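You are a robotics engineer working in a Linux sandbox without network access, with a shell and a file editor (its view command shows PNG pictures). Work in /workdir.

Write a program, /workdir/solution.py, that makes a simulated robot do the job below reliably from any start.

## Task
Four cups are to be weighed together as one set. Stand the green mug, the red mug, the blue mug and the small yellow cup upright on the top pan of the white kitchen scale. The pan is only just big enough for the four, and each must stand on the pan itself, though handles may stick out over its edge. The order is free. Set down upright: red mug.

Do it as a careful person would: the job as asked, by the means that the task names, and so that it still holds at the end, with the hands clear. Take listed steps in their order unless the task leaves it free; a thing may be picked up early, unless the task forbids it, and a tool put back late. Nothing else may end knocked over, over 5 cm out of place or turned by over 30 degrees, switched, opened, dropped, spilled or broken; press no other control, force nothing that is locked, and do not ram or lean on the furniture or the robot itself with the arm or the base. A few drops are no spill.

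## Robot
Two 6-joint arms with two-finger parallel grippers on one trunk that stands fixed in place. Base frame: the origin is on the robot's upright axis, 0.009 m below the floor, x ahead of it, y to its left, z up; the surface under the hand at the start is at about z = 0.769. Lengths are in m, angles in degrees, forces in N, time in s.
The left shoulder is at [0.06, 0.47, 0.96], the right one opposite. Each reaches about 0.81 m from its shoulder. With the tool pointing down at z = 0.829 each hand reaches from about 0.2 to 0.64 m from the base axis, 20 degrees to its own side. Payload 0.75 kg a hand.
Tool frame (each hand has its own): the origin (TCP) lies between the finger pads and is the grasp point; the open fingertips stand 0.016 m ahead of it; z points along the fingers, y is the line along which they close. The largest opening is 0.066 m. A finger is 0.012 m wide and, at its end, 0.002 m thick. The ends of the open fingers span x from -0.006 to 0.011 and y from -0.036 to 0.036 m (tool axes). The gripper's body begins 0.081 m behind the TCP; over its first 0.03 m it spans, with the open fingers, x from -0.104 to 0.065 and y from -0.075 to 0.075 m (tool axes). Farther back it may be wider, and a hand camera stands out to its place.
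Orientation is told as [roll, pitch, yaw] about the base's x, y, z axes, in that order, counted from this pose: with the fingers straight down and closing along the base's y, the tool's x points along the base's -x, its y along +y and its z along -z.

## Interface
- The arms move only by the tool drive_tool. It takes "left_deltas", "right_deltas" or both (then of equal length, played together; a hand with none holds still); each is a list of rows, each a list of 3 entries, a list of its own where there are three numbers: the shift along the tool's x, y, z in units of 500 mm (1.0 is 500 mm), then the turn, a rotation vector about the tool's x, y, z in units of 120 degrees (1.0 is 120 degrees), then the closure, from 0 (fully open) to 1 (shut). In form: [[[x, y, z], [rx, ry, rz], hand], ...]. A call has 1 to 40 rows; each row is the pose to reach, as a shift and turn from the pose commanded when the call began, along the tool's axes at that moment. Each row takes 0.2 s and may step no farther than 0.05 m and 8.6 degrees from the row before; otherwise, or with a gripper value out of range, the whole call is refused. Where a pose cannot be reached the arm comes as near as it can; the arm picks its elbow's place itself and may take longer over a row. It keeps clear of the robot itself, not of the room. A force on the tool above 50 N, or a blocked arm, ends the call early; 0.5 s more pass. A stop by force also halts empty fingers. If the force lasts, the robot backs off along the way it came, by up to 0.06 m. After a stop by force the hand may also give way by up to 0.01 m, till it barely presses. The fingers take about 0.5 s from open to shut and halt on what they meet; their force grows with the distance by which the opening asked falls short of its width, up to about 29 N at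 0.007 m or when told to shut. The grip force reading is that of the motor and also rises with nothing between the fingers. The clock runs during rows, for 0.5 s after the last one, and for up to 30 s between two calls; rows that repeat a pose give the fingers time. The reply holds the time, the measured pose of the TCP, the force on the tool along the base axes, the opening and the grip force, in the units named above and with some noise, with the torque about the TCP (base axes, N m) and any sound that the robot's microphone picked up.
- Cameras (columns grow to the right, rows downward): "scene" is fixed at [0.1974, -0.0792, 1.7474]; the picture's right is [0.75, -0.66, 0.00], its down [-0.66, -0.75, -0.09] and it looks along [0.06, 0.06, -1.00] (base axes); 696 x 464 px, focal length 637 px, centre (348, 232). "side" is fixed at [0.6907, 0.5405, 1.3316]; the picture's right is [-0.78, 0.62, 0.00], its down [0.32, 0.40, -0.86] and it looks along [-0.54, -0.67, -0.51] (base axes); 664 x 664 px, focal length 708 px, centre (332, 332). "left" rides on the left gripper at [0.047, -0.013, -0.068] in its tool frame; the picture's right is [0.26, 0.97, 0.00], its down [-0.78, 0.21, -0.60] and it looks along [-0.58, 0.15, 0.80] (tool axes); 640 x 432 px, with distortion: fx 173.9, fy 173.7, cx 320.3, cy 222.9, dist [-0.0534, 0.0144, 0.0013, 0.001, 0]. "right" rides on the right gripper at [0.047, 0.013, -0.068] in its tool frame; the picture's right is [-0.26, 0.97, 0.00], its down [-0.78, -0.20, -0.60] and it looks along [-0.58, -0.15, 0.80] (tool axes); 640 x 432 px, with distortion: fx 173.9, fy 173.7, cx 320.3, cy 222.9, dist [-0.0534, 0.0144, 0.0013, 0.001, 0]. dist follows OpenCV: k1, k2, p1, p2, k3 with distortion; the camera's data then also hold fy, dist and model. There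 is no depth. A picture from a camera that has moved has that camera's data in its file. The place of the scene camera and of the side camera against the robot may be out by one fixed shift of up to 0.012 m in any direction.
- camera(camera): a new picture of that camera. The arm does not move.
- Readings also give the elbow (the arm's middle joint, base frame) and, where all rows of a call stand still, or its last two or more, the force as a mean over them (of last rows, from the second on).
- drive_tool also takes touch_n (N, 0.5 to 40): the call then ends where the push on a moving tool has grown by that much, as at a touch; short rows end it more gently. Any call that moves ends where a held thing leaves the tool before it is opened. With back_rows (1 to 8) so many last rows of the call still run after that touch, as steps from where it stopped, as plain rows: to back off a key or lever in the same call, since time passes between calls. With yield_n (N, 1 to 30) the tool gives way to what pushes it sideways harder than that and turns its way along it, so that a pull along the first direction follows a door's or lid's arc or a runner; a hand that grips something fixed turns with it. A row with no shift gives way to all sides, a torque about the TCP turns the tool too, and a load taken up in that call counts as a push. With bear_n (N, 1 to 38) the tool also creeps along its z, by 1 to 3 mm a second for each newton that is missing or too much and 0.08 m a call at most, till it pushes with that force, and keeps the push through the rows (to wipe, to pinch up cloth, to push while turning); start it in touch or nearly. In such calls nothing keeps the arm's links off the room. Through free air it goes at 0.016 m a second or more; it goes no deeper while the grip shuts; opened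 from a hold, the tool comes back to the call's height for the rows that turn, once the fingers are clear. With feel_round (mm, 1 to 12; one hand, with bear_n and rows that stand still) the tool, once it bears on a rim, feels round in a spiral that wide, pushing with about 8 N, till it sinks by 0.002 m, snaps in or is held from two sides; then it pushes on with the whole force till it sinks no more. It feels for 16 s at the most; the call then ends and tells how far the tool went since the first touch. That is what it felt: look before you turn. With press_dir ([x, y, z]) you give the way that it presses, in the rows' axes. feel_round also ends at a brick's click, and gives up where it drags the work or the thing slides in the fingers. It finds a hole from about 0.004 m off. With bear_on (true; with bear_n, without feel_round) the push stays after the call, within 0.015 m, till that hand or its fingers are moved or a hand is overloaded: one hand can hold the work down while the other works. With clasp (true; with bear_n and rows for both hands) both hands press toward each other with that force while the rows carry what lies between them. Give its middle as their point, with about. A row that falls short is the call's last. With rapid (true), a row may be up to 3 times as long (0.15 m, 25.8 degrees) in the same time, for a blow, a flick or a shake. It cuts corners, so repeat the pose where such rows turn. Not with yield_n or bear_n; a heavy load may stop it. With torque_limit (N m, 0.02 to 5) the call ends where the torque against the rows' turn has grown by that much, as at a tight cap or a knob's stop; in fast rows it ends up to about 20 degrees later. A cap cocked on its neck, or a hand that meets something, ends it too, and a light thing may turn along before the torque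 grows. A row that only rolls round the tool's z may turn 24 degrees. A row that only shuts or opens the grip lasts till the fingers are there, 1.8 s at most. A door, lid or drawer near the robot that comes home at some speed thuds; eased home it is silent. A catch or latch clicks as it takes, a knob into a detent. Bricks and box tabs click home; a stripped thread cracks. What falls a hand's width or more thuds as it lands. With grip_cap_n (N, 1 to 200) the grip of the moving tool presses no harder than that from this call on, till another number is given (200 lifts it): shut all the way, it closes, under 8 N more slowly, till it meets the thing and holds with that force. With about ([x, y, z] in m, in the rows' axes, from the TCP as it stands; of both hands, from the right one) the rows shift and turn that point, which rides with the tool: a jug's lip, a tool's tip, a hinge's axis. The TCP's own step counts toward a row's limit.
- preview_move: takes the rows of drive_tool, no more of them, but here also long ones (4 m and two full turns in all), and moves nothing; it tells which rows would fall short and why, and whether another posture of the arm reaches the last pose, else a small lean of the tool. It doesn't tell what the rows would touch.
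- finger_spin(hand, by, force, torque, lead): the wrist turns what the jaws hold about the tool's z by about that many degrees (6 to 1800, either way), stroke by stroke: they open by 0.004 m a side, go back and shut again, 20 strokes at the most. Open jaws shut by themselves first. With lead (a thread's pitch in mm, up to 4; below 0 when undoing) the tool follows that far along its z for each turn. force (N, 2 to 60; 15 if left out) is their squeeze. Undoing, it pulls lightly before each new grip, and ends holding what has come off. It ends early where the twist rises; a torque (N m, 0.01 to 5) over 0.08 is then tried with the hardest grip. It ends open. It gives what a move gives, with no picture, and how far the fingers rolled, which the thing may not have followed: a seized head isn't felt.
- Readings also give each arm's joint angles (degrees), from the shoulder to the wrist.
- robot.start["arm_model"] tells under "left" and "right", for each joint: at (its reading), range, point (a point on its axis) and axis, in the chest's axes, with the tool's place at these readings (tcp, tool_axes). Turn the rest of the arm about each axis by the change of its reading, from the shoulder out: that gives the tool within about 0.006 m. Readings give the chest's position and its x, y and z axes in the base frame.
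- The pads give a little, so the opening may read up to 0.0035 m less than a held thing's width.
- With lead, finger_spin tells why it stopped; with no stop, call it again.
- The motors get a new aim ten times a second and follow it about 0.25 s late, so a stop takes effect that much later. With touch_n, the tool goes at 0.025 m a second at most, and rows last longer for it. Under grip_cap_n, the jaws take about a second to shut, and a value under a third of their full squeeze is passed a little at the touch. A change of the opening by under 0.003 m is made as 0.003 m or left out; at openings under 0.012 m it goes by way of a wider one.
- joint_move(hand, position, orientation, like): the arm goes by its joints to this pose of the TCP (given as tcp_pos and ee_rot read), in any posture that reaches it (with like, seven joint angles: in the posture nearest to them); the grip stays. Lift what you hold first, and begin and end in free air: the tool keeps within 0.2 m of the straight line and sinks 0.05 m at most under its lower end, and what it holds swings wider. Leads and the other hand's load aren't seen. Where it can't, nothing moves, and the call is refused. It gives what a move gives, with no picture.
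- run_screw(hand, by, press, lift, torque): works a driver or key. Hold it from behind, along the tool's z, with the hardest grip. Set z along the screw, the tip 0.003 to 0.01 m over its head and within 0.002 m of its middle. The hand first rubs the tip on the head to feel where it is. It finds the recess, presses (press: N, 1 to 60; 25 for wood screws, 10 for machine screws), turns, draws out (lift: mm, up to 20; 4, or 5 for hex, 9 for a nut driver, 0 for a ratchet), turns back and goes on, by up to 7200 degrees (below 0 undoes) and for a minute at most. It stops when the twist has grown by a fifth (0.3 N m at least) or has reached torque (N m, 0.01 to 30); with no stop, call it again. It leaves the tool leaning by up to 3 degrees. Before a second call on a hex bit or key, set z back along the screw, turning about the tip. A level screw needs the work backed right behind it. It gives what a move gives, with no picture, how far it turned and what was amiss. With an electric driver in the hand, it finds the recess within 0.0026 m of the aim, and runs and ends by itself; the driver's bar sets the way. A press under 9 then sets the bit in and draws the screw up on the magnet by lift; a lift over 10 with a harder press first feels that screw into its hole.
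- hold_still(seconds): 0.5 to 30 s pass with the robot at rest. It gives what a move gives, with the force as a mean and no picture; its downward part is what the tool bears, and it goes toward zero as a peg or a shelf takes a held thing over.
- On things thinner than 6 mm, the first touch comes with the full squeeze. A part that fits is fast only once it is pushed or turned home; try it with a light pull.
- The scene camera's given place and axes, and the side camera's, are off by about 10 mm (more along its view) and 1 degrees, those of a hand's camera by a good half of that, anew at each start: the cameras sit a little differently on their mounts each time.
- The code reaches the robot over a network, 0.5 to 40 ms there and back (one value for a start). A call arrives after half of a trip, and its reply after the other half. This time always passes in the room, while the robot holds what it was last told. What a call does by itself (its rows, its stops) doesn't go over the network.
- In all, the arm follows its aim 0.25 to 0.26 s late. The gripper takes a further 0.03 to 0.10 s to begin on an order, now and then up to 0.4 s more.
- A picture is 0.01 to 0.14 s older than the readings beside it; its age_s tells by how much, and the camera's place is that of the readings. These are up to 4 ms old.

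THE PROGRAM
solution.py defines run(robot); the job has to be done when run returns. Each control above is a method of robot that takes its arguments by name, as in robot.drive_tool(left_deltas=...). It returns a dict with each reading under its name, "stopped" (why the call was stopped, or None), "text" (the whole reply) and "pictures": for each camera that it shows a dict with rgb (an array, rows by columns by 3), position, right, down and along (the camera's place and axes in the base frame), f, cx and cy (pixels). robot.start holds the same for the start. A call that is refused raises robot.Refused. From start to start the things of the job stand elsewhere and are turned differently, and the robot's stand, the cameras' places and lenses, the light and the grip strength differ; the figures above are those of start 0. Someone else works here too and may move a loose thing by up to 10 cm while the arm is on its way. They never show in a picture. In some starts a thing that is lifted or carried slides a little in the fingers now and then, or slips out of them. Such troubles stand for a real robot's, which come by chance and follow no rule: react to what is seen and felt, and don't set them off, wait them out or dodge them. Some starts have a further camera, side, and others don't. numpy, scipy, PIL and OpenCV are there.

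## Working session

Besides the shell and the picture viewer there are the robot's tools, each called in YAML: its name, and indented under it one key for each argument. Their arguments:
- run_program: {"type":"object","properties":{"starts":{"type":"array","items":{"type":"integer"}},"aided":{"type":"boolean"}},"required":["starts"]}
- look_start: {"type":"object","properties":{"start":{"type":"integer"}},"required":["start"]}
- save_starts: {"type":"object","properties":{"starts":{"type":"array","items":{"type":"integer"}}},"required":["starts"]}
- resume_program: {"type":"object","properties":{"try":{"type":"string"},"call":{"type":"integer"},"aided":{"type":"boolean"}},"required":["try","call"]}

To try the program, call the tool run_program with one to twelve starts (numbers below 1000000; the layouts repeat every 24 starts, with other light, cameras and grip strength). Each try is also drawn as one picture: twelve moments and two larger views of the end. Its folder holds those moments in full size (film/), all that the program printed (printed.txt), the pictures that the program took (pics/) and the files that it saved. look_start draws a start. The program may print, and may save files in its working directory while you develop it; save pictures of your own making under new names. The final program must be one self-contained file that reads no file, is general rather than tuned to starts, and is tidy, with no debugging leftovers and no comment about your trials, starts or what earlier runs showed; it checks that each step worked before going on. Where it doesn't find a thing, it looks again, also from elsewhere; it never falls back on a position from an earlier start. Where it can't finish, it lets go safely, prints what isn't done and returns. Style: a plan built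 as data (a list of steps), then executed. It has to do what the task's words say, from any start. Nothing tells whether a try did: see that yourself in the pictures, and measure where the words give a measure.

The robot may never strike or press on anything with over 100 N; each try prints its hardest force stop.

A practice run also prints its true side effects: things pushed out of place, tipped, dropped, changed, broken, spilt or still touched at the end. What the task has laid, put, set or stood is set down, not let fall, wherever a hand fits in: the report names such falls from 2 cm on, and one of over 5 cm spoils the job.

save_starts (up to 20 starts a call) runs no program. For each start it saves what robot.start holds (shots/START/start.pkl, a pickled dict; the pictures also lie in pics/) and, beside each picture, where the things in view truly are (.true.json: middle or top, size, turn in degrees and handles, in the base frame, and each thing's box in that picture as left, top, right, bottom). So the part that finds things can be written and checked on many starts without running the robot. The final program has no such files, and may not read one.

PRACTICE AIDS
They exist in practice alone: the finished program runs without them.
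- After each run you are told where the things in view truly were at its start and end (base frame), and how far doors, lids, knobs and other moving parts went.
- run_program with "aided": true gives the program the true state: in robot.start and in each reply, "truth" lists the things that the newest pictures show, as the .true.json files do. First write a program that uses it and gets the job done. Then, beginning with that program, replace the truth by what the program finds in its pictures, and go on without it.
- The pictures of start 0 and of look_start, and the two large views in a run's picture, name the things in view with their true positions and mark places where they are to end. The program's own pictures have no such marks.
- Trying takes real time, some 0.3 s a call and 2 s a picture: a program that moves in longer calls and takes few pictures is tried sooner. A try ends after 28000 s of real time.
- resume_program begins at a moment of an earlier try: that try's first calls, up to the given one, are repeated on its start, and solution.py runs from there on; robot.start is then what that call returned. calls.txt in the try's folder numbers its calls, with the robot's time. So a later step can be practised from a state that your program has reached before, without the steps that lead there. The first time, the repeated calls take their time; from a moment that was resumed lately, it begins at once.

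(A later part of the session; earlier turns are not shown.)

run_program:
  starts: [28,4,25,27,29,31]
  aided: true

```text
start 28: the program ran to its end; ended at 402 s after 203 calls; force stops 0; side effects: none; picture: runs/012_start28/film.png
truly, at the start (base frame, m): weighing cup middle [0.283, 0.016, 0.787], turned -89.0 degrees; kitchen scale pan top [0.439, -0.032, 0.783], turned 1.0 degrees; rinsing mug middle [0.286, -0.142, 0.809], turned -89.0 degrees; mug middle [0.263, -0.334, 0.809], turned -88.0 degrees; mug middle [0.262, 0.163, 0.809], turned -87.0 degrees; kitchen scale tare button middle [0.496, -0.135, 0.784], slid to -0.0 (shut 0.0, open 0.002); kitchen scale middle [0.439, -0.05, 0.774], turned 1.0 degrees; green bowl middle [0.617, -0.166, 0.795], turned -89.0 degrees; ceramic tile middle [0.598, -0.437, 0.765], turned -84.0 degrees; ball-ended modelling tool middle [0.674, -0.285, 0.769], turned 19.0 degrees; cutting mat middle [0.574, -0.037, 0.763], turned -89.0 degrees; white bowl middle [0.64, 0.089, 0.795], turned -89.0 degrees; plastic lump middle [0.599, -0.018, 0.77]; thermometer button middle [0.526, -0.582, 0.778], slid to -0.0 (shut 0.0, open 0.002); probe thermometer middle [0.528, -0.668, 0.77], turned -89.0 degrees; wooden modelling stick middle [0.736, -0.164, 0.769], turned -65.0 degrees
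truly, at the end (base frame, m): weighing cup middle [0.394, 0.008, 0.808], turned -89.0 degrees; kitchen scale pan top [0.439, -0.032, 0.783], turned 1.0 degrees; rinsing mug middle [0.386, -0.086, 0.83], turned -133.0 degrees; mug middle [0.494, -0.085, 0.83], turned -46.0 degrees; mug middle [0.492, 0.022, 0.83], turned 44.0 degrees; thermometer button middle [0.526, -0.582, 0.778], slid to -0.0 (shut 0.0, open 0.002); probe thermometer middle [0.528, -0.668, 0.77], turned -89.0 degrees; heat gun middle [0.604, -0.709, 0.791], turned 91.0 degrees
truly, parts that move: kitchen scale tare button slides from 0 (shut) to 2 (open) mm: -0 at the start, -0 to -0 on the way, -0 at the end; thermometer button slides from 0 (shut) to 2 (open) mm: -0 at the start, -0 to -0 on the way, -0 at the end; heat gun switch slides from 0 (shut) to 10 (open) mm: 0 at the start, 0 to 0 on the way, 0 at the end
Planning anew: the right hand does not see the red cup
Planning anew: the red cup has slid in the fingers
Planning anew: the green cup has slid in the fingers
Planning anew: the blue cup has slid in the fingers
All four cups stand on the pan.

start 4: the program ran to its end; ended at 259 s after 129 calls; force stops 0; side effects: none; picture: runs/012_start4/film.png
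truly, at the start (base frame, m): weighing cup middle [0.283, 0.016, 0.787], turned -89.0 degrees; kitchen scale pan top [0.439, -0.032, 0.783], turned 1.0 degrees; rinsing mug middle [0.286, -0.142, 0.809], turned -89.0 degrees; mug middle [0.263, -0.334, 0.809], turned -88.0 degrees; mug middle [0.262, 0.163, 0.809], turned -87.0 degrees; kitchen scale tare button middle [0.496, -0.135, 0.784], slid to -0.0 (shut 0.0, open 0.002); kitchen scale middle [0.439, -0.05, 0.774], turned 1.0 degrees; green bowl middle [0.617, -0.166, 0.795], turned -89.0 degrees; ceramic tile middle [0.598, -0.437, 0.765], turned -84.0 degrees; ball-ended modelling tool middle [0.674, -0.285, 0.769], turned 19.0 degrees; cutting mat middle [0.574, -0.037, 0.763], turned -89.0 degrees; plastic lump middle [0.599, -0.018, 0.77]; thermometer button middle [0.526, -0.582, 0.778], slid to -0.0 (shut 0.0, open 0.002); probe thermometer middle [0.528, -0.668, 0.77], turned -89.0 degrees; white bowl middle [0.64, 0.089, 0.795], turned -89.0 degrees; wooden modelling stick middle [0.736, -0.164, 0.769], turned -65.0 degrees
truly, at the end (base frame, m): weighing cup middle [0.396, 0.008, 0.808], turned -72.0 degrees; kitchen scale pan top [0.439, -0.032, 0.783], turned 1.0 degrees; rinsing mug middle [0.384, -0.085, 0.83], turned -134.0 degrees; mug middle [0.495, -0.086, 0.83], turned -43.0 degrees; mug middle [0.495, 0.018, 0.83], turned 31.0 degrees; thermometer button middle [0.526, -0.582, 0.778], slid to -0.0 (shut 0.0, open 0.002); probe thermometer middle [0.528, -0.668, 0.77], turned -89.0 degrees; heat gun middle [0.604, -0.709, 0.791], turned 91.0 degrees; spoon middle [0.574, 0.608, 0.771], turned -8.0 degrees
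truly, parts that move: kitchen scale tare button slides from 0 (shut) to 2 (open) mm: -0 at the start, -0 to -0 on the way, -0 at the end; thermometer button slides from 0 (shut) to 2 (open) mm: -0 at the start, -0 to -0 on the way, -0 at the end; heat gun switch slides from 0 (shut) to 10 (open) mm: 0 at the start, 0 to 0 on the way, 0 at the end
Planning anew: the red cup has been moved
All four cups stand on the pan.

start 25: the program ran to its end; ended at 238 s after 123 calls; force stops 0; side effects: none; picture: runs/012_start25/film.png
truly, at the start (base frame, m): weighing cup middle [0.534, -0.442, 0.784], turned 41.0 degrees; kitchen scale pan top [0.573, -0.628, 0.78], turned -49.0 degrees; rinsing mug middle [0.391, -0.581, 0.807], turned -139.0 degrees; mug middle [0.278, -0.68, 0.807], turned -139.0 degrees; mug middle [0.637, -0.367, 0.807], turned 41.0 degrees; kitchen scale middle [0.56, -0.64, 0.771], turned -49.0 degrees; kitchen scale tare button middle [0.531, -0.738, 0.781], slid to -0.0 (shut 0.0, open 0.002)
truly, at the end (base frame, m): weighing cup middle [0.58, -0.569, 0.805], turned 22.0 degrees; kitchen scale pan top [0.573, -0.628, 0.78], turned -49.0 degrees; rinsing mug middle [0.498, -0.623, 0.828], turned 175.0 degrees; mug middle [0.567, -0.706, 0.828], turned -96.0 degrees; mug middle [0.651, -0.634, 0.828], turned -4.0 degrees
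truly, parts that move: kitchen scale tare button slides from 0 (shut) to 2 (open) mm: -0 at the start, -0 to -0 on the way, -0 at the end
All four cups stand on the pan.

start 27: the program ran to its end; ended at 398 s after 192 calls; force stops 0; side effects: none; picture: runs/012_start27/film.png
truly, at the start (base frame, m): weighing cup middle [0.266, 0.03, 0.779], turned -84.0 degrees; kitchen scale pan top [0.426, -0.004, 0.775], turned 6.0 degrees; rinsing mug middle [0.292, -0.134, 0.801], turned -83.0 degrees; mug middle [0.3, -0.276, 0.801], turned -84.0 degrees; mug middle [0.247, 0.197, 0.801], turned 96.0 degrees; kitchen scale middle [0.428, -0.022, 0.766], turned 6.0 degrees; kitchen scale tare button middle [0.492, -0.101, 0.776], slid to -0.0 (shut 0.0, open 0.002); cutting mat middle [0.561, 0.003, 0.755], turned -84.0 degrees; plastic lump middle [0.584, 0.025, 0.762]; white bowl middle [0.615, 0.135, 0.787], turned -84.0 degrees; green bowl middle [0.615, -0.121, 0.787], turned -84.0 degrees; ceramic tile middle [0.62, -0.392, 0.757], turned -79.0 degrees; ball-ended modelling tool middle [0.682, -0.234, 0.761], turned 24.0 degrees; plastic roller middle [0.718, 0.187, 0.77], turned -93.0 degrees
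truly, at the end (base frame, m): weighing cup middle [0.381, 0.034, 0.8], turned -60.0 degrees; kitchen scale pan top [0.426, -0.004, 0.775], turned 6.0 degrees; rinsing mug middle [0.487, -0.049, 0.822], turned -34.0 degrees; mug middle [0.401, -0.035, 0.822], turned 38.0 degrees; mug middle [0.473, 0.059, 0.822], turned 59.0 degrees; probe thermometer middle [0.572, -0.629, 0.762], turned -84.0 degrees
truly, parts that move: kitchen scale tare button slides from 0 (shut) to 2 (open) mm: -0 at the start, -0 to -0 on the way, -0 at the end; thermometer button slides from 0 (shut) to 2 (open) mm: -0 at the start, -0 to -0 on the way, -0 at the end; heat gun switch slides from 0 (shut) to 10 (open) mm: 0 at the start, 0 to 0 on the way, 0 at the end
Planning anew: the right hand does not see the red cup
Planning anew: the green cup cannot be made out in the hand
All four cups stand on the pan.

start 29: the program ran to its end; ended at 230 s after 120 calls; force stops 0; side effects: none; picture: runs/012_start29/film.png
truly, at the start (base frame, m): weighing cup middle [0.241, -0.047, 0.777], turned -97.0 degrees; kitchen scale pan top [0.389, -0.116, 0.773], turned -7.0 degrees; rinsing mug middle [0.223, -0.204, 0.799], turned -97.0 degrees; mug middle [0.226, -0.356, 0.799], turned -98.0 degrees; mug middle [0.26, 0.12, 0.799], turned 83.0 degrees; kitchen scale tare button middle [0.432, -0.226, 0.774], slid to -0.0 (shut 0.0, open 0.002); kitchen scale middle [0.387, -0.134, 0.764], turned -7.0 degrees; ceramic tile middle [0.492, -0.539, 0.755], turned -92.0 degrees; green bowl middle [0.548, -0.273, 0.785], turned -97.0 degrees; ball-ended modelling tool middle [0.588, -0.399, 0.759], turned 12.0 degrees; thermometer button middle [0.401, -0.673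, 0.768], slid to -0.0 (shut 0.0, open 0.002); probe thermometer middle [0.392, -0.758, 0.76], turned -97.0 degrees; cutting mat middle [0.523, -0.14, 0.753], turned -97.0 degrees; plastic lump middle [0.55, -0.124, 0.76]; white bowl middle [0.606, -0.023, 0.785], turned -97.0 degrees; wooden modelling stick middle [0.667, -0.287, 0.759], turned -73.0 degrees
truly, at the end (base frame, m): weighing cup middle [0.352, -0.069, 0.798], turned -88.0 degrees; kitchen scale pan top [0.389, -0.116, 0.773], turned -7.0 degrees; rinsing mug middle [0.334, -0.167, 0.82], turned -124.0 degrees; mug middle [0.439, -0.177, 0.82], turned -54.0 degrees; mug middle [0.45, -0.068, 0.82], turned 40.0 degrees; probe thermometer middle [0.392, -0.758, 0.76], turned -97.0 degrees; heat gun middle [0.461, -0.809, 0.781], turned 83.0 degrees; ceramic tile middle [0.492, -0.539, 0.755], turned -92.0 degrees
truly, parts that move: kitchen scale tare button slides from 0 (shut) to 2 (open) mm: -0 at the start, -0 to -0 on the way, -0 at the end; thermometer button slides from 0 (shut) to 2 (open) mm: -0 at the start, -0 to -0 on the way, -0 at the end; heat gun switch slides from 0 (shut) to 10 (open) mm: 0 at the start, 0 to 0 on the way, 0 at the end
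All four cups stand on the pan.

start 31: the program ran to its end; ended at 251 s after 126 calls; force stops 0; side effects: none; picture: runs/012_start31/film.png
truly, at the start (base frame, m): weighing cup middle [0.401, 0.576, 0.785], turned -40.0 degrees; kitchen scale pan top [0.54, 0.662, 0.78], turned 50.0 degrees; rinsing mug middle [0.522, 0.475, 0.807], turned -40.0 degrees; mug middle [0.638, 0.38, 0.807], turned -40.0 degrees; mug middle [0.259, 0.656, 0.807], turned -40.0 degrees
truly, at the end (base frame, m): weighing cup middle [0.532, 0.722, 0.806], turned 13.0 degrees; kitchen scale pan top [0.54, 0.662, 0.78], turned 50.0 degrees; rinsing mug middle [0.55, 0.586, 0.828], turned -83.0 degrees; mug middle [0.615, 0.67, 0.828], turned 4.0 degrees; mug middle [0.462, 0.657, 0.828], turned -178.0 degrees
truly, parts that move: kitchen scale tare button slides from 0 (shut) to 2 (open) mm: -0 at the start, -0 to -0 on the way, -0 at the end
All four cups stand on the pan.
```

```bash
cd /workdir && export OMP_NUM_THREADS=1; cat dev/hook.py; python dev/sm.py 'runs/012*'; python dev/rl.py 2>&1 | tail -30; head -c 9000 runs/012_start27/trace.txt
```

```text
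# ---- development hook ----
import pickle as _pk, time as _tm, sys as _sys
_LOG=open('trace.txt','w',buffering=1); _N=[0]; _SNAP=[]
def _p(*a): print(*a,file=_LOG)
np.set_printoptions(linewidth=200,precision=1,suppress=True)
def _draw(view,dbg,sc=1.5):
    im=cv2.resize((255*(view.rgb[:,:,::-1]/255)**.8).astype(np.uint8),None,fx=sc,fy=sc,interpolation=cv2.INTER_CUBIC)
    for name,kind,px,n,off,q in dbg:
        for p,o,qq in zip(px,off,q):
            c=(0,0,255) if qq<=.25 else (0,255,255) if abs(o)>1.6 else (255,0,255) if kind!='grid' else (255,255,255)
            cv2.circle(im,tuple(int(v) for v in np.round(((p+.5)*sc-.5)*16)),16,c,-1,cv2.LINE_AA,4)
    return im
_take=take_in
def take_in(world,view):
    _N[0]+=1; pre=_pk.dumps({k:v for k,v in world.__dict__.items() if k not in('debug','hold')}); hold=world.hold and (world.hold.cup,world.hold.hand,world.hold.pose)
    t0=world.tool(view.camera) if view.camera in HANDS else None
    r=_take(world,view)
    _pk.dump(dict(world=pre,hold=hold,camera=view.camera,opening=view.opening,pic=_LAST['pic'],truth=_LAST['truth']),open(f'v{_N[0]:03d}.pkl','wb'))
    world.debug=[]; m=world.match(view,world.found,0*world.spread,3,True); sup=''
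    if m:
        on=(m[2]>.25)&(np.abs(m[0])<1.6); sup=' '.join(f'{k[0].upper() if k in HANDS else k[0]}{(m[4]==k).sum()}:{on[m[4]==k].mean():.1f}' for k in sorted(set(m[4].tolist())))
    cv2.imwrite(f'v{_N[0]:03d}.jpg',_draw(view,world.debug))
    txt=f"  v{_N[0]} {view.camera[0]} [{sup}] miss={''.join(k[0] for k in world.missing)}"
    if t0 is not None: txt+=f" dT={1e3*(world.tool(view.camera)-t0)[:3,3]}"
    if world.hold:
        c=world.pose(world.hold.cup); txt+=f" held={world['held']*[1e3,1e3,1e3,57,57,57]} tilt={tilt_of(c)/DEG:.1f} sc={1e3*(inverse(world.pose('scale'))@c)[:3,3]-[0,18,21]}"
        tr=_LAST['truth']
        if tr:
            sc=[t for t in tr if t['name']=='kitchen scale pan']; cs=[t for t in tr if 'mug' in t['name'] or t['name']=='weighing cup']
            if sc and cs:
                def ax(t):
                    a=np.radians(t['yaw']); return np.array(t['centre'][:2])-(0.018*np.array([np.cos(a),np.sin(a)]) if 'mug' in t['name'] else 0)
                rel=[(rot_z(-np.radians(sc[0]['yaw']))[:2,:2]@(ax(t)-sc[0]['top'][:2]),t) for t in cs]; me=(inverse(world.pose('scale'))@c)[:2,3]-[0,.018]
                p,t=min(rel,key=lambda r:np.linalg.norm(r[0]-me)); txt+=f" true={1e3*np.append(p,t['foot_top_z'][0]-sc[0]['top'][2])} {t['tilt']}"
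    _p(txt); return r
_LAST={}
_fj=Arm.follow_joints
def _fj2(self,path,free=True):
    q0=self.joints.copy(); g=np.array(path)[-1]
    try: _fj(self,path,free)
    finally: _p(f"  mv {self.hand[0]} n{len(path)} dq={(g-q0)/DEG} miss={np.round((self.joints-g)/DEG,2).tolist()} {1e3*(tool_pose(self.hand,self.joints)-tool_pose(self.hand,g))[:3,3]} op={self.opening} t={self.reply['t']}")
Arm.follow_joints=_fj2
def _wrap(n):
    f=getattr(Job,n)
    def g(self,*a):
        _p(n,*( [a[0].cup,a[0].corner,a[0].hand,round(a[0].cost,1)] if a and isinstance(a[0],Transfer) else []))
        try: return f(self,*a)
        except Trouble as e: _p('TROUBLE',e); raise
    setattr(Job,n,g)
for _n in (*ACTIONS,'survey','put_aside','clear_hands','give_up'): _wrap(_n)
class _R:
    def __init__(s,r): s.r=r; s.start=r.start; s.Refused=r.Refused
    def camera(s,camera):
        r=s.r.camera(camera=camera); _LAST.update(pic=r['pictures'][camera],truth=r.get('truth')); return r
    def __getattr__(s,n):
        def f(**k):
            r=getattr(s.r,n)(**k)
            extra=[x for x in r if not x.startswith(('left_','right_','chest')) and x not in('t','stopped','text','pictures','truth') and 'joints allow' not in x]
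            if r.get('stopped') or extra: _p('  REPLY',r.get('stopped'),[(x,r[x]) for x in extra])
            return r
        return f
_run=run
def run(robot):
    _run(_R(robot))
012_start4 61 looks (-42,41,0|0)w (-43,-39,0|0)r (42,-42,0|0)m (41,40,0|0)m op [4.1, 3.8, 5.0, 3.1] cost ['0.1', '0.0', '0.8', '0.1', '0.8']
012_start25 59 looks (-40,44,0|0)w (-40,-41,0|0)r (43,-43,0|0)m (43,42,0|0)m op [3.7, 5.4, 3.3, 3.9] cost ['0.0', '0.0', '0.0', '0.1']
012_start27 95 looks (-41,42,0|0)w (42,-40,0|0)r (-43,-38,0|0)m (42,43,0|0)m op [4.0, 4.1, 4.0, 4.9, 3.2, 4.2] cost ['0.0', '0.1', '0.3', '0.3', '0.3', '1.5', '0.0']
012_start28 98 looks (-44,41,0|0)w (-41,-40,0|0)r (42,-41,0|0)m (41,41,0|0)m op [5.1, 5.7, 4.3, 5.7, 3.8, 5.1, 3.5] cost ['0.1', '0.0', '0.1', '0.8', '0.3', '0.1', '0.1', '0.0']
012_start29 58 looks (-42,42,0|0)w (-40,-41,0|0)r (45,-41,0|0)m (42,42,0|0)m op [3.6, 4.8, 4.4, 3.6] cost ['0.0', '0.0', '0.1', '0.8']
012_start31 60 looks (41,45,0|0)w (-40,-43,0|0)r (42,-39,0|0)m (-42,43,0|0)m op [3.2, 4.8, 4.6, 5.0] cost ['0.0', '0.0', '0.3', '0.1']
Traceback (most recent call last):
  File "/workdir/dev/rl.py", line 11, in <module>
    for run in sorted(sum((glob.glob(p) for p in sys.argv[1].split(',')),[])):
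                                                 ~~~~~~~~^^^
IndexError: list index out of range
put_aside
clear_hands
  mv l n23 dq=[ 79.7 -42.9  34.7   0.1   6.5  53.7] miss=[-0.15, -0.24, 0.06, 0.3, -0.12, -0.09] [-0.4  0.2  0.8] op=0.066 t=7.5
  mv r n18 dq=[-70.5 -24.4  10.3   0.1  13.4 -40.7] miss=[-0.06, -0.12, 0.07, 0.2, -0.25, -0.31] [0.5 0.2 0.2] op=0.066 t=12.7
survey
  v1 s [b153:0.8 g162:0.9 m510:1.0 r162:1.0 s250:1.0 y90:1.0] miss=
approach red 1 right 0.0
  mv r n23 dq=[ 80.2  51.8 -47.   -0.2   7.5   0.3] miss=[0.11, 0.01, -0.15, -0.21, -0.06, 0.43] [0.3 0.7 0.5] op=0.066 t=29.5
  v2 r [b81:1.0 g9:1.0 m176:0.8 r111:1.0 R80:0.9 s177:1.0 y82:1.0] miss= dT=[-0.6 -1.5  6.2]
  mv r n14 dq=[-17.4 -46.5  75.7  19.  -43.9 -86.7] miss=[0.05, 0.34, -0.28, 0.02, 0.08, 0.01] [ 0.8  0.9 -0.3] op=0.066 t=33.6
  v3 r [b105:1.0 g137:0.7 m246:0.8 r107:0.9 R80:0.7 s107:1.0 y56:1.0] miss= dT=[2.6 1.6 1.5]
  mv r n6 dq=[ -0.    5.7   6.    2.6 -10.9  -4.3] miss=[-0.06, -0.01, -0.16, -0.09, 0.04, -0.05] [1.1 0.1 0.7] op=0.04 t=39.1
  v4 r [b58:0.9 g80:1.0 m159:0.8 r126:0.1 s81:1.0 y27:1.0] miss=r dT=[-0.4 -0.3 -0.4]
TROUBLE the right hand does not see the red cup
put_aside
clear_hands
  mv r n6 dq=[-0.  -5.7 -5.1 -2.4 10.3  4. ] miss=[-0.19, 0.05, 0.23, -0.34, -0.25, 0.27] [ 0.7 -1.9 -1.6] op=0.04 t=44.1
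  mv r n28 dq=[-62.8  -5.4 -29.5 -18.1  37.8  86. ] miss=[-0.06, 0.01, 0.01, -0.0, 0.08, -0.09] [-0.4 -0.1 -0.1] op=0.04 t=50.6
survey
  v5 s [b153:0.8 g163:0.9 m510:1.0 r112:1.0 s250:1.0 y90:1.0] miss=
approach blue 1 right 0.1
  mv r n25 dq=[ 85.2  21.8  10.5  13.4 -42.8 -49.7] miss=[-0.09, -0.03, -0.09, -0.1, 0.16, 0.2] [ 0.7 -0.5  0.5] op=0.04 t=64.2
  v6 r [b108:0.7 g171:0.8 m181:0.7 s133:1.0 y108:1.0] miss= dT=[ 1.1  0.8 -0.7]
  mv r n6 dq=[ 0.1  4.4  4.8  1.7 -9.1 -2.5] miss=[-0.14, 0.02, -0.1, 0.35, 0.22, -0.65] [0.  0.1 0.4] op=0.04 t=69.1
  v7 r [b126:0.7 g143:0.8 m133:0.8 s116:1.0 y65:1.0] miss= dT=[-0.3 -0.2 -0.5]
grip blue 1 right 0.1
  mv r n6 dq=[-0.   6.6  3.   2.9 -9.4 -3.4] miss=[-0.04, 0.05, -0.09, -0.19, -0.04, 0.2] [ 0.9  0.1 -0.1] op=0.04 t=71.6
  v8 r [b119:0.6 g125:1.0 m59:0.7 s69:1.0 y45:1.0] miss= dT=[-0.1 -0.3 -1.1]
  v9 r [b77:0.7 m65:0.5 s62:1.0] miss= dT=[0.  0.1 0.2] held=[0.2 0.7 0.4 3.4 0.1 0.6] tilt=3.3 sc=[-145.   -96.9  -19.5] true=[-147.8  -97.2  -22. ] 3
lift blue 1 right 0.1
  mv r n6 dq=[-1.9 -4.6 -4.9  0.7 11.9  0.1] miss=[0.13, 0.4, -0.0, -0.25, 0.11, 0.4] [-1.  -0.7 -3. ] op=0.004 t=75.5
  v10 r [b78:0.8 m86:0.5 s56:1.0] miss= dT=[ 0.2  0.5 -0. ] held=[ 0.1  1.1  0.2  3.7 -0.   0.6] tilt=0.5 sc=[-146.1  -98.    23.8] true=[-146.   -98.4   23. ] 0
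carry blue 1 right 0.1
  v11 s [b153:0.2 g163:0.9 m500:1.0 r112:0.6 s242:1.0 y90:1.0] miss= held=[ 0.1  1.1  0.2  3.7 -0.   0.6] tilt=0.5 sc=[-146.4  -98.    24. ] true=[-146.   -98.4   23. ] 0
  mv r n15 dq=[-13.2  31.4 -53.8  -0.9  35.5 -49.2] miss=[-0.02, -0.07, -0.06, -0.25, 0.29, 0.31] [ 0.2 -1.2  0.8] op=0.004 t=81.7
  v12 r [b76:0.9 m122:0.5 s73:1.0] miss= dT=[ 0.5 -1.3 -1.4] held=[-0.1  1.3  0.4  4.  -0.1  0.5] tilt=0.2 sc=[ 10.7 -53.8  26.1] true=[  9.9 -53.5  25. ] 0
  mv r n14 dq=[ -0.9   9.9 -17.3  -0.1   7.6   0.1] miss=[0.05, -0.31, 0.25, -0.19, -0.17, 0.25] [ 0.1 -0.1  1.6] op=0.004 t=85.7
  v13 r [b76:0.9 m119:0.5 s90:1.0] miss= dT=[ 0.4 -0.2 -0.3] held=[-0.1  1.3  0.6  4.1 -0.   0.4] tilt=0.5 sc=[ 42.3 -42.4  19.9] true=[ 41.1 -42.   19. ] 0
set_down blue 1 right 0.1
  mv r n6 dq=[-0.   1.2  0.1  0.3 -0.7 -0.4] miss=[-0.05, 0.24, -0.5, -0.14, 0.32, 0.13] [ 1.  -0.4  0.1] op=0.004 t=88.1
  v14 r [b76:1.0 m133:0.5 s85:1.0] miss= dT=[-0.1 -0.1 -0.1] held=[-0.1  1.4  0.3  4.3 -0.2  0.4] tilt=0.3 sc=[ 42.6 -42.6   7.9] true=[ 42.  -42.1   7. ] 0
  mv r n5 dq=[ 0.   0.5  1.   0.  -1.4 -0.3] miss=[-0.05, -0.46, 0.38, 0.21, -0.3, -0.23] [0.2 0.4 2.7] op=0.004 t=90.2
  v15 r [b76:1.0 m128:0.5 s82:1.0] miss= dT=[-0.   0.1 -0.2] held=[-0.1  1.5  0.3  4.4 -0.2  0.4] tilt=0.9 sc=[ 43.6 -41.8   0.7] true=[ 43.1 -41.2  -1. ] 0
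release blue 1 right 0.1
  v16 r [b116:0.8 g108:1.0 m122:0.5 s83:1.0 y51:1.0] miss= dT=[-0.1 -0.1 -0.2]
  mv r n9 dq=[  0.   -0.7 -14.4   0.2  14.6   3.6] miss=[-0.05, 0.11, -0.12, -0.12, 0.18, 0.24] [ 0.4 -0.9 -0.6] op=0.04 t=95.6
  v17 r [b128:0.9 g148:1.0 m255:0.7 s135:1.0 y54:0.9] miss= dT=[-0.   0.2  0.1]
check blue 1 right 0.1
survey
  mv r n34 dq=[-69.7 -69.5  68.7 -15.4  -4.5 100.2] miss=[0.29, 0.06, -0.01, -0.1, -0.04, -0.03] [ 0.8  0.7 -0.2] op=0.04 t=103.6
  v18 s [b162:1.0 g163:0.9 m484:1.0 r112:1.0 s219:1.0 y90:1.0] miss=
approach green 0 left 0.3
  mv l n23 dq=[-79.   52.  -47.6  -0.3   7.9   0. ] miss=[0.06, 0.28, -0.4, -0.16, 0.32, 0.16] [ 0.1 -0.3 -0.3] op=0.066 t=110.5
  v19 l [b165:0.9 g136:0.8 L80:0.8 m210:0.9 s148:1.0 y81:1.0] miss= dT=[2.2 7.9 2.7]
  mv l n11 dq=[-15.7 -32.5  61.9  16.6 -49.7 -67. ] miss=[-0.04, 0.12, -0.22, -0.05, 0.02, -0.01] [ 0.1 -1.2  0.3] op=0.066 t=114.1
  v20 l [g103:0.9 L80:1.0 m130:0.7 s133:1.0 y110:1.0] miss= dT=[-1.4  3.4 -3.4]
  mv l n6 dq=[-0.4  5.   3.6  2.2 -7.8 -3.3] miss=[-0.13, 0.22, -0.2, 0.16, 0.09, -0.14] [-0.1 -0.9 -0.4] op=0.04 t=117.8
  v21 l [g134:0.5 m80:0.7 s33:1.0 y96:1.0] miss= dT=[ 0.5 -0.1  0.3]
grip green 0 left 0.3
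  mv l n6 dq=[ 0.1  6.4  3.3  2.9 -9.2 -4.4] miss=[-0.04, -0.0, -0.01, 0.33, -0.06, -0.62] [ 0.5 -0.4  0.3] op=0.04 t=120.2
  v22 l [g120:0.5 m49:0.4 s33:1.0 y63:1.0] miss= dT=[ 0.3 -0.   0.3]
  v23 l [g82:0.3 m33:1.0 s55:1.0 y92:1.0] miss= dT=[ 0.2 -0.2  0.2] held=[ 0.3  0.3  0.2 -1.6 -0.5 -2.7] tilt=1.1 sc=[-156.6  203.2  -20.6] true=[-158.5  199.8  -22. ] 2
  v24 l [g83:0.3 m33:1.0 s56:1.0 y92:1.0] miss= dT=[ 0.1 -0.1  0.1] held=[-0.1  0.1  0.3 -1.7 -0.9 -2.3] tilt=1.5 sc=[-155.4  202.8  -20.4] true=[-157.5  199.7  -22. ] 2
lift green 0 left 0.3
  mv l n6 dq=[ 1.  -6.5 -2.2 -4.7  7.3  6.1] miss=[-0.16, 0.18, -0.02, 0.09, 0.1, -0.14] [-0.8 -0.  -1. ] op=0.0041 t=130.5
  v25 l [g83:0.3 m67:1.0 s96:1.0 y110:1.0] miss= dT=[-0.9 -0.1 -1.2] held=[-0.2 -0.1  0.3 -1.6 -1.1 -2.3] tilt=0.1 sc=[-157.3  202.6   25. ] true=[-158.7  200.8   25. ] 2
  v26 l [g83:0.3 m67:1.0 s96:1.0 y110:1.0] miss= dT=[-0.1  0.1  0. ] held=[-0.4 -0.3  0.  -2.  -1.2 -2.2] tilt=0.4 sc=[-157.3  202.9   25.5] true=[-157.7  200.7   25. ] 2
TROUBLE the green cup cannot be made out in the hand
put_aside
  v27 l [g83:0.3 m67:1.0 s97:1.0 y110:1.0] miss= dT=[-0.1  0.1 -0. ] held=[-0.4 -0.4 -0.2 -2.1 -1.4 -2.2] tilt=0.7 sc=[-157.2  203.1   25.9] true=[-157.7  200.7   25. ] 2
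  v28 l [g83:0.3 m67:1.0 s98:1.0 y110:1.0] miss= dT=[-0.1  0.   0.1] held=[-0.5 -1.  -1.2 -2.9 -1.6 -2.2] tilt=1.4 sc=[-157.4  203.4   27.4] true=[-157.7  200.7   25. ] 2
  mv l n17 dq=[ 0.8  4.6  3.3  1.1 -8.8 -1.9] miss=[0.04, -0.07, 0.01, 0.12, -0.08, -0.37] [ 0.6 -0.1  0.5] op=0.004 t=149.6
  v29 l [g83:0.3 m43:1.0 s62:1.0 y98:1.0] miss= dT=[ 0.  -0.2  0.1] held=[-0.5 -0.8 -0.5 -2.7 -1.5 -2. ] tilt=0.1 sc=[-156.8  202.5  -15.2] true=[-156.6  201.6  -16. ] 1
  v30 l [g83:0.4 m43:1.0 s62:1.0 y98:1.0] miss= dT=[-0.1  0.  -0. ] held=[-0.6 -0.5 -0.2 -2.9 -1.5 -1.9] tilt=0.1 sc=[-156.6  203.1  -15.4] true=[-156.6  201.6  -16. ] 1
  mv l n4 dq=[ 0.   1.   0.3  0.5 -1.3 -0.7] miss=[0.1, -0.24, -0.05, 0.12, -0.14, -0.11] [ 1.2 -1.   1.9] op=0.004 t=158.6
  v31 l [g83:0.3 m39:1.0 s60:1.0 y98:1.0] miss= dT=[-0.3 -0.2  0.2] held=[-0.5 -0.4 -0.1 -3.  -1.5 -1.9] tilt=0.3 sc=[-155.5  201.2  -21.2] true=[-154.8  199.4  -22. ] 1
release green 0 left 0.3
  v32 l [g120:0.4 m46:0.3 s33:1.0 y66:1.0] miss= dT=[-0.   0.5  0.6]
  mv l n11 dq=[  0.  -11.6  -7.7  -4.9  18.6   7.1] miss=[0.15, 0.24, -0.14, -0.07, 0.23, -0.08] [ 0.8  0.6 -1. ] op=0.04 t=168.7
  v33 l [g102:1.0 m103:0.7 s119:1.0 y110:1.0] miss= dT=[-0.8  0.3  0.3]
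clear_hands
  mv l n22 dq=[ 94.4 -19.5 -13.2 -14.3  42.1  65.5] miss=[-0.21, -0.14, 0.28, 0.2, -0.14, -0.06] [-0.4 -0.5 -0.8] op=0.04 t=174.3
survey
  v34 s [b162:1.0 g163:0.9 m486:1.0 r111:1.0 s219:1.0 y90:1.0] miss=
approach green 0 left 0.3
  mv l n22 dq=[-95.7  20.3  12.2  16.6 -40.3 -66.7] miss=[0.18, 0.15, -0.13, -0.4, 0.06, 0.47] [ 0.2 -0.1 -0.6] op=0.04 t=184.3
  v35 l [g103:0.9 m106:0.7 s115:1.0 y110:1.0] miss= dT=[-0.   0.2  0.3]
  mv l n6 dq=[-0.1  4.6  4.5  2.1 -8.8 -3.6] miss=[-0.07, 0.03, -0.07, 0.16, 0.11, -0.24] [ 0.1 -0.2  0.2] op=0.04 t=187.8
  v36 l [g136:0.5 m83:0.7 s37:1.0 y99:1.0] miss= dT=[ 0.4 -0.2  0.3]
grip green 0 left 0.3
  mv l n7 dq=[ 0.   6.5  3.3  3.  -9.4 -4.3] miss=[0.16, 0.07, -0.11, 0.04, -0.01, -0.33] [ 1.2 -0.1  0.1] op=0.04 t=190.4
  v37 l [g122:0.5 m46:0.4 s33:1.0 y64:1.0] miss= dT=[ 0.6 -0.1  0.2]
  v38 l [g83:0.3 m34:1.0 s55:1.0 y93:1.0] miss= dT=[-0.4  0.  -0.2] held=[ 0.3 -0.  -0.1 -1.9  1.  -4.1] tilt=1.2 sc=[-158.3  202.4  -20.4] true=[-156.5  199.6  -22. ] 1
  v39 l [g82:0.3 m32:1.0 s55:1.0 y94:1.0] miss= dT=[ 0.1 -0.   0.1] held=[ 0.3 -0.1  0.  -1.9  1.3 -4.2] tilt=1.5 sc=[-158.8  202.2  -20.4] true=[-156.8  199.6  -22. ] 2
lift green 0 left 0.3
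  mv l n6 dq=[-0.5 -6.9 -1.3 -1.4  6.7  2.2] miss=[0.07, 0.11, -0.06, -0.56, 0.13, 0.3] [-0.8  0.2 -0.8] op=0.004 t=200.7
  v40 l [g80:0.4 m70:1.0 s94:1.0 y110:1.0] miss= dT=[ 0.1 -0.6 -0.4] held=[-3.2 -0.5 -5.1 -8.2
```

View /workdir/runs/012_start27/film.png

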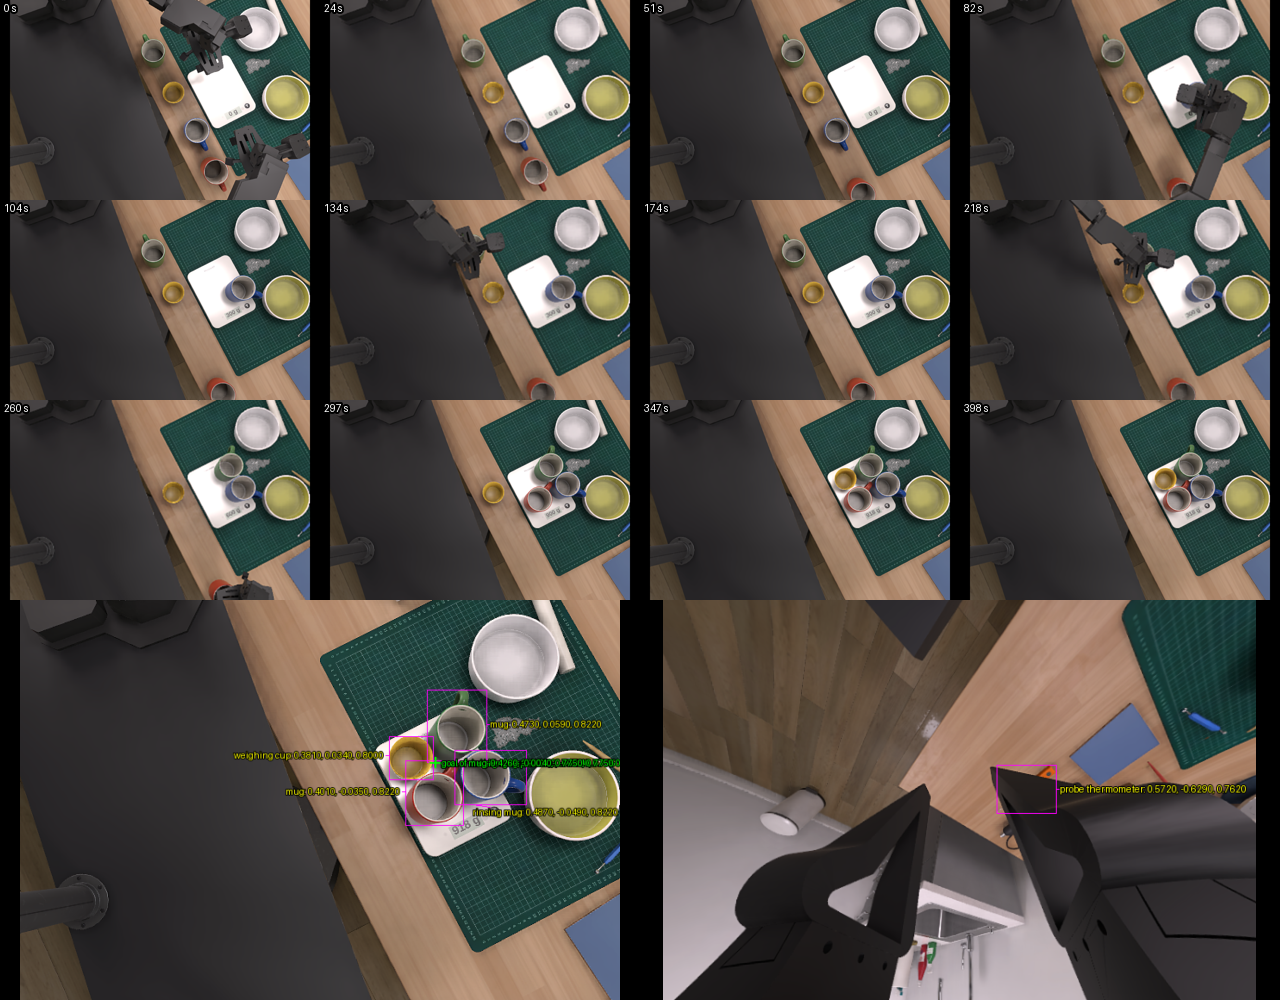

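```bash
cd /workdir && export OMP_NUM_THREADS=1; cat dev/mm.py dev/cr.py; python dev/rl.py 'runs/012*'; tail -c +9000 runs/012_start27/trace.txt | grep -v '^  mv' | cut -c1-220 | head -80; python dev/mm.py /tmp/m.png 2 0.8 runs/012_start27/v0{21,22,23,25}.jpg
```

```text
import sys, cv2, numpy as np
# usage: mm.py out cols scale files...
out,cols,sc=sys.argv[1],int(sys.argv[2]),float(sys.argv[3])
ims=[]
for f in sys.argv[4:]:
    im=cv2.imread(f); im=cv2.resize(im,(int(640*sc),int(432*sc)),interpolation=cv2.INTER_AREA if sc<1 else cv2.INTER_CUBIC)
    cv2.putText(im,'/'.join(f.split('/')[-3:])[-34:].replace('pics/','').replace('.png',''),(3,14),0,0.45,(0,255,255),1); ims.append(im)
while len(ims)%cols: ims.append(ims[0]*0)
cv2.imwrite(out,np.vstack([np.hstack(ims[i:i+cols]) for i in range(0,len(ims),cols)]))
"""crops round a thing: cr.py name files..."""
import sys; sys.path.insert(0,'dev')
from rp import *
T=[]
for f in sys.argv[2:]:
    d,w,v=getw(f); take_in(w,v); sup=w.refine(v,w.found); print(f,{k:(s.matched,s.expected) for k,s in sup.items()})
    c=v.pixels(apply(inverse(w.eye(v))@w.pose(sys.argv[1]),np.array([0,0,.05]))); o=c-90; k=3
    im=cv2.warpAffine(v.rgb[:,:,::-1].astype(np.uint8),np.array([[k,0,-o[0]*k],[0,k,-o[1]*k]]),(540,540),flags=cv2.INTER_CUBIC); raw=im.copy()
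    for name,kind,px,n,off,q in w.debug:
        if kind!='grid':
            for p,oo,qq in zip(px,off,q): cv2.circle(im,tuple(int(x) for x in (p-o)*k*16),20,(0,0,255) if qq<=.25 else (0,255,255) if abs(oo)>1.6 else (255,0,255),-1,cv2.LINE_AA,4)
    T.append(np.vstack([raw,im]))
cv2.imwrite('/tmp/m.png',np.hstack(T))
012_start25/v044.pkl open [-1.   0.4] rise [0. 0.] tilt 1 0 dyaw 0.0 op 0.0033 lean 23
012_start27/v079.pkl open [0. 0.] rise [0. 0.] tilt 1 0 dyaw 0.0 op 0.0032 lean 5
012_start28/v096.pkl open [0. 0.] rise [0. 0.] tilt 2 0 dyaw 0.0 op 0.0035 lean 26
012_start29/v056.pkl open [0. 0.] rise [0. 0.] tilt 0 0 dyaw 0.0 op 0.0036 lean 5
012_start31/v014.pkl open [-0.8 -0.6] rise [0. 0.] tilt 1 0 dyaw 0.0 op 0.0032 lean 22
012_start4/v059.pkl open [0. 0.] rise [0. 0.] tilt 0 0 dyaw 0.0 op 0.0031 lean 5
[ 0.3 -0.2] [0.8 0.6] [3.5 2.4]
2 -8.7  1.1] tilt=12.1 sc=[-142.1  206.4   37.9] true=[-157.7  200.7   25. ] 2
carry green 0 left 0.3
  v41 s [b162:1.0 g160:0.2 m492:0.9 r111:1.0 s218:1.0 y90:1.0] miss= held=[-3.2 -0.5 -5.2 -8.2 -8.7  1. ] tilt=12.2 sc=[-142.2  206.6   38. ] true=[-157.7  200.7   25. ] 2
  v42 l [g81:0.5 m70:1.0 s101:1.0 y110:1.0] miss= dT=[-0.9 -0.4  0.2] held=[ -2.7  -0.8  -6.9 -10.1  -9.2   1.2] tilt=2.3 sc=[-142.   208.5   30.1] true=[-150.4  203.     8. ] 10
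  v43 l [g84:0.7 m110:1.0 r83:1.0 s76:1.0 y90:0.8] miss= dT=[-0.6 -0.5  1.1] held=[-0.7 -0.1 -0.2 -2.3 -1.5 -1.6] tilt=11.3 sc=[-85.6 139.2  16.9] true=[-77.5 139.5   2. ] 11
  v44 l [g85:0.8 m113:1.0 r74:0.9 s79:1.0 y90:0.8] miss= dT=[ 0.3  0.2 -0.5] held=[ 4.1 -0.9 -0.8 -1.  -0.4  7.5] tilt=1.7 sc=[-86.  139.8  27. ] true=[-85.7 138.3  24. ] 2
  v45 l [b19:1.0 g84:0.8 m194:1.0 r89:0.9 s106:1.0] miss= dT=[-0.1 -0.9  0.9] held=[ 4.2 -0.9 -0.5 -1.2 -0.4  7.8] tilt=0.4 sc=[15.1 61.4 27.3] true=[14.7 61.1 26. ] 0
  v46 l [b32:1.0 g84:0.8 m127:0.8 r57:1.0 s106:1.0] miss= dT=[-0.1 -0.2  0.1] held=[ 4.2 -1.  -0.6 -1.2 -0.6  8.1] tilt=0.1 sc=[40.7 41.6 18.5] true=[40.4 42.6 17. ] 0
set_down green 0 left 0.3
  v47 l [b32:1.0 g84:0.8 m150:0.8 r46:1.0 s96:1.0] miss= dT=[-0.2 -0.1  0.1] held=[ 4.2 -1.1 -0.6 -1.2 -0.6  8.1] tilt=0.6 sc=[42.2 44.1  7.6] true=[42.6 44.4  6. ] 0
  v48 l [b29:1.0 g84:0.7 m137:0.8 r46:1.0 s96:1.0] miss= dT=[ 0.1  0.2 -0.2] held=[ 4.2 -1.2 -0.6 -1.2 -0.5  8.1] tilt=0.5 sc=[39.8 42.9  6. ] true=[39.5 43.7  4. ] 0
  v49 l [b30:1.0 g84:0.8 m165:0.9 r48:1.0 s100:1.0] miss= dT=[0.  0.1 0. ] held=[ 4.2 -1.2 -0.7 -1.2 -0.6  8.2] tilt=0.1 sc=[41.9 40.7  8.7] true=[41.3 41.5  7. ] 0
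  v50 l [b29:1.0 g84:0.8 m149:0.8 r43:1.0 s97:1.0] miss= dT=[-0.2 -0.1  0.4] held=[ 4.1 -1.3 -0.8 -1.3 -0.6  8.2] tilt=0.3 sc=[42.7 39.7  1.2] true=[42.2 40.4 -1. ] 0
release green 0 left 0.3
  v51 l [b55:0.9 g128:0.7 m123:0.8 r22:1.0 s87:1.0] miss= dT=[ 0.  -0.1 -0.3]
  v52 l [b80:0.9 g96:0.9 m248:0.7 r74:1.0 s109:1.0] miss= dT=[0.  0.  0.4]
check green 0 left 0.3
survey
  v53 s [b162:1.0 g149:0.8 m484:1.0 r111:1.0 s182:1.0 y90:1.0] miss=
approach red 3 right 0.3
  v54 r [m12:1.0 r102:1.0] miss= dT=[-1.4  0.6  0.7]
  v55 r [m12:1.0 r132:1.0] miss= dT=[ 0.6 -0.5 -0.2]
grip red 3 right 0.3
  v56 r [m11:1.0 r115:0.9] miss= dT=[ 0.3 -0.3 -0.1]
  v57 r [m11:1.0 r74:1.0] miss= dT=[0.8 0.3 0.3] held=[ 0.1  1.  -0.1  2.8 -1.   2.4] tilt=2.1 sc=[-169.5 -308.7  -19.9] true=[-164.9 -309.5  -22. ] 2
lift red 3 right 0.3
  v58 r [m12:1.0 r74:1.0] miss= dT=[-0.   0.4 -0. ] held=[ 0.   1.1 -0.3  2.8 -1.1  2.4] tilt=0.1 sc=[-169.3 -308.6   25.8] true=[-167.2 -309.2   25. ] 0
carry red 3 right 0.3
  v59 s [b162:1.0 g149:0.8 m476:1.0 r97:0.8 s182:1.0 y90:1.0] miss= held=[ 0.   1.1 -0.3  2.8 -1.1  2.4] tilt=0.1 sc=[-169.2 -308.6   25.8] true=[-167.2 -309.2   25. ] 0
  v60 r [b71:1.0 m103:0.6 r73:0.9 s87:1.0] miss= dT=[ 0.3  0.2 -0.4] held=[-0.6  1.4  0.2  2.9 -2.2  1.7] tilt=0.6 sc=[-102.3 -175.1   26.6] true=[-102.  -175.7   26. ] 1
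  v61 r [b2:0.5 g68:0.9 m160:1.0 r73:1.0 s90:1.0] miss= dT=[ 0.2 -0.3 -0.3] held=[-0.6  1.1  0.7  3.2 -2.   1.7] tilt=0.9 sc=[-60.2 -73.9  25.5] true=[-59.6 -74.5  25. ] 0
  v62 r [g36:1.0 m204:1.0 r73:1.0 s113:1.0] miss= dT=[-0.1 -0.2  0.3] held=[-0.7  1.1  0.6  3.2 -2.2  1.7] tilt=0.1 sc=[-43.6 -40.5  19.7] true=[-44.2 -40.3  19. ] 0
set_down red 3 right 0.3
  v63 r [g32:1.0 m204:1.0 r74:1.0 s115:1.0] miss= dT=[-0.1 -0.1 -0. ] held=[-0.7  1.1  0.5  3.2 -2.3  1.7] tilt=0.2 sc=[-42.  -40.2  10.6] true=[-42.1 -40.8   9. ] 0
  v64 r [g31:1.0 m214:1.0 r74:1.0 s115:1.0] miss= dT=[ 0.2 -0.1  0.1] held=[-0.7  1.1  0.6  3.2 -2.3  1.7] tilt=0.2 sc=[-41.8 -40.3   8.9] true=[-42.1 -40.8   8. ] 0
  v65 r [g26:1.0 m191:1.0 r74:1.0 s115:1.0] miss= dT=[-0.3 -0.   0.1] held=[-0.8  1.1  0.5  3.4 -2.4  1.7] tilt=0.2 sc=[-40.5 -39.7   0.5] true=[-41.  -39.9  -1. ] 0
release red 3 right 0.3
  v66 r [b46:0.3 g61:0.9 m172:1.0 r114:1.0 s104:1.0] miss=b dT=[ 0.1  0.  -0.1]
  v67 r [b47:0.9 g93:0.9 m307:1.0 r94:0.9 s103:1.0] miss= dT=[0.1 0.  0.1]
check red 3 right 0.3
survey
  v68 s [b112:1.0 g146:0.8 m467:1.0 r161:0.9 s183:1.0 y90:1.0] miss=
approach yellow 2 left 1.5
  v69 l [m94:1.0 r117:1.0 s83:1.0 y110:1.0] miss= dT=[ 1.4  0.8 -0.5]
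  v70 l [m71:1.0 r43:1.0 s77:1.0 y73:0.8] miss= dT=[0.6 0.3 0.7]
grip yellow 2 left 1.5
  v71 l [m58:1.0 r28:1.0 s75:1.0 y83:1.0] miss= dT=[ 0.  -0.1  0.2]
  v72 l [m56:1.0 r25:1.0 s76:1.0 y60:0.9] miss= dT=[0.3 1.3 0.2] held=[ 0.  -1.9 -0.   0.7  1.1  1.9] tilt=1.9 sc=[-153.9   55.7  -21.8] true=[-156.    55.6  -21. ] 0
lift yellow 2 left 1.5
  v73 l [m69:1.0 r45:1.0 s77:1.0 y60:0.9] miss= dT=[ 0.1  0.1 -0.3] held=[ 0.  -2.2  0.1  0.2  1.2  1.9] tilt=0.3 sc=[-153.4   57.2   25. ] true=[-154.9   56.5   24. ] 1
carry yellow 2 left 1.5
  v74 s [b113:1.0 g146:0.8 m476:0.9 r161:0.8 s183:1.0 y90:0.6] miss= held=[ 0.  -2.2  0.1  0.2  1.2  1.9] tilt=0.3 sc=[-153.4   57.2   24.8] true=[-154.9   56.5   24. ] 1
  v75 l [b32:0.8 g54:0.8 m51:1.0 r54:0.9 s45:1.0 y60:1.0] miss= dT=[-1.1 -0.9  0.7] held=[ 0.3 -2.2 -0.3  0.1  0.3  1.7] tilt=0.5 sc=[-70.1  59.4  26.7] true=[-71.1  59.8  25. ] 1
  v76 l [b39:0.7 g75:0.7 m47:1.0 r26:0.9 s53:1.0 y60:1.0] miss= dT=[-0.2 -0.4 -0.1] held=[ 0.3 -2.3 -0.2 -0.1 -0.1  1.7] tilt=0.5 sc=[-41.6  41.6  18.6] true=[-42.9  41.7  17. ] 1
set_down yellow 2 left 1.5
  v77 l [b30:0.8 g64:0.6 m60:1.0 r29:1.0 s49:1.0 y60:1.0] miss= dT=[0.2 0.4 0.1] held=[ 0.3 -2.4 -0.  -0.3 -0.1  1.7] tilt=0.7 sc=[-40.2  42.3   7.9] true=[-41.8  42.6   7. ] 1
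  v78 l [b23:0.8 g49:0.6 m65:1.0 r31:1.0 s48:1.0 y59:0.9] miss= dT=[-0.3 -0.2  0.3] held=[ 0.3 -2.4  0.1 -0.5 -0.4  1.7] tilt=1.1 sc=[-39.8  41.8   0.6] true=[-40.8  42.5  -1. ] 1
release yellow 2 left 1.5
  v79 l [b17:0.9 g43:0.6 m57:1.0 r7:1.0 s53:1.0 y82:1.0] miss= dT=[-0.   0.1  0.3]
  v80 l [b91:0.9 g127:0.9 m137:0.7 r55:0.9 s73:1.0 y90:0.9] miss= dT=[ 0.6 -0.2 -0.9]
check yellow 2 left 1.5
survey
  v81 s [b114:1.0 g132:0.8 m480:1.0 r161:0.9 s183:1.0 y106:1.0] miss=
put_aside
clear_hands
survey
  v82 s [b113:1.0 g133:0.8 m482:1.0 r161:0.9 s183:1.0 y106:1.0] miss=
approach blue 1 right 0.0
  v83 r [b95:1.0 g38:0.9 m219:0.9 r40:1.0 s49:1.0] miss= dT=[ 0.2 -0.3 -0.8]
  v84 r [b89:0.9 g34:0.7 m200:0.8 r44:1.0 s38:1.0] miss= dT=[-0.1  0.1  0.1]
grip blue 1 right 0.0
  v85 r [b86:0.7 g14:1.0 m106:0.7 r38:1.0 s19:1.0] miss= dT=[ 0.3 -0.3 -0.2]
  v86 r [b79:0.7 g12:1.0 m96:1.0 r37:1.0 s18:1.0] miss= dT=[-0.2 -0.6 -0. ] held=[-0.2 -1.2 -0.3 -1.8 -0.6 -0.7] tilt=1.7 sc=[ 61.5 -37.9   1.1] true=[ 59.7 -37.7  -1. ] 2
lift blue 1 right 0.0
  v87 r [b103:0.8 g26:0.7 m144:0.9 r44:0.9 s33:1.0] miss= dT=[ 1.1 -1.5 -1.9] held=[ 0.3 -1.1  6.  -4.4  3.8  0. ] tilt=5.3 sc=[ 59.2 -34.2  19.3] true=[ 60.1 -35.5  14. ] 5
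carry blue 1 right 0.0
  v88 s [b134:0.4 g136:0.8 m474:0.8 r160:0.8 s181:0.8 y103:1.0] miss= held=[ 0.4 -1.1  6.  -4.5  3.8 -0. ] tilt=5.3 sc=[ 58.9 -33.5  20.1] true=[ 60.1 -35.5  14. ] 5
  v89 r [b111:0.9 g33:0.6 m186:0.9 r27:1.0 s43:1.0] miss= dT=[0.  1.  1.5] held=[ 0.5 -1.4  5.7 -4.2  3.5 -0.3] tilt=0.5 sc=[ 48.7 -70.3  21.5] true=[ 49.3 -69.   20. ] 0
  v90 r [b70:0.7 g16:0.9 m152:0.9 r50:1.0 s24:1.0] miss= dT=[ 0.3 -0.5 -0.2] held=[ 0.7 -1.3  5.7 -4.3  3.8 -0.3] tilt=0.6 sc=[ 40.  -42.4  19.5] true=[ 40.1 -42.1  19. ] 0
set_down blue 1 right 0.0
```

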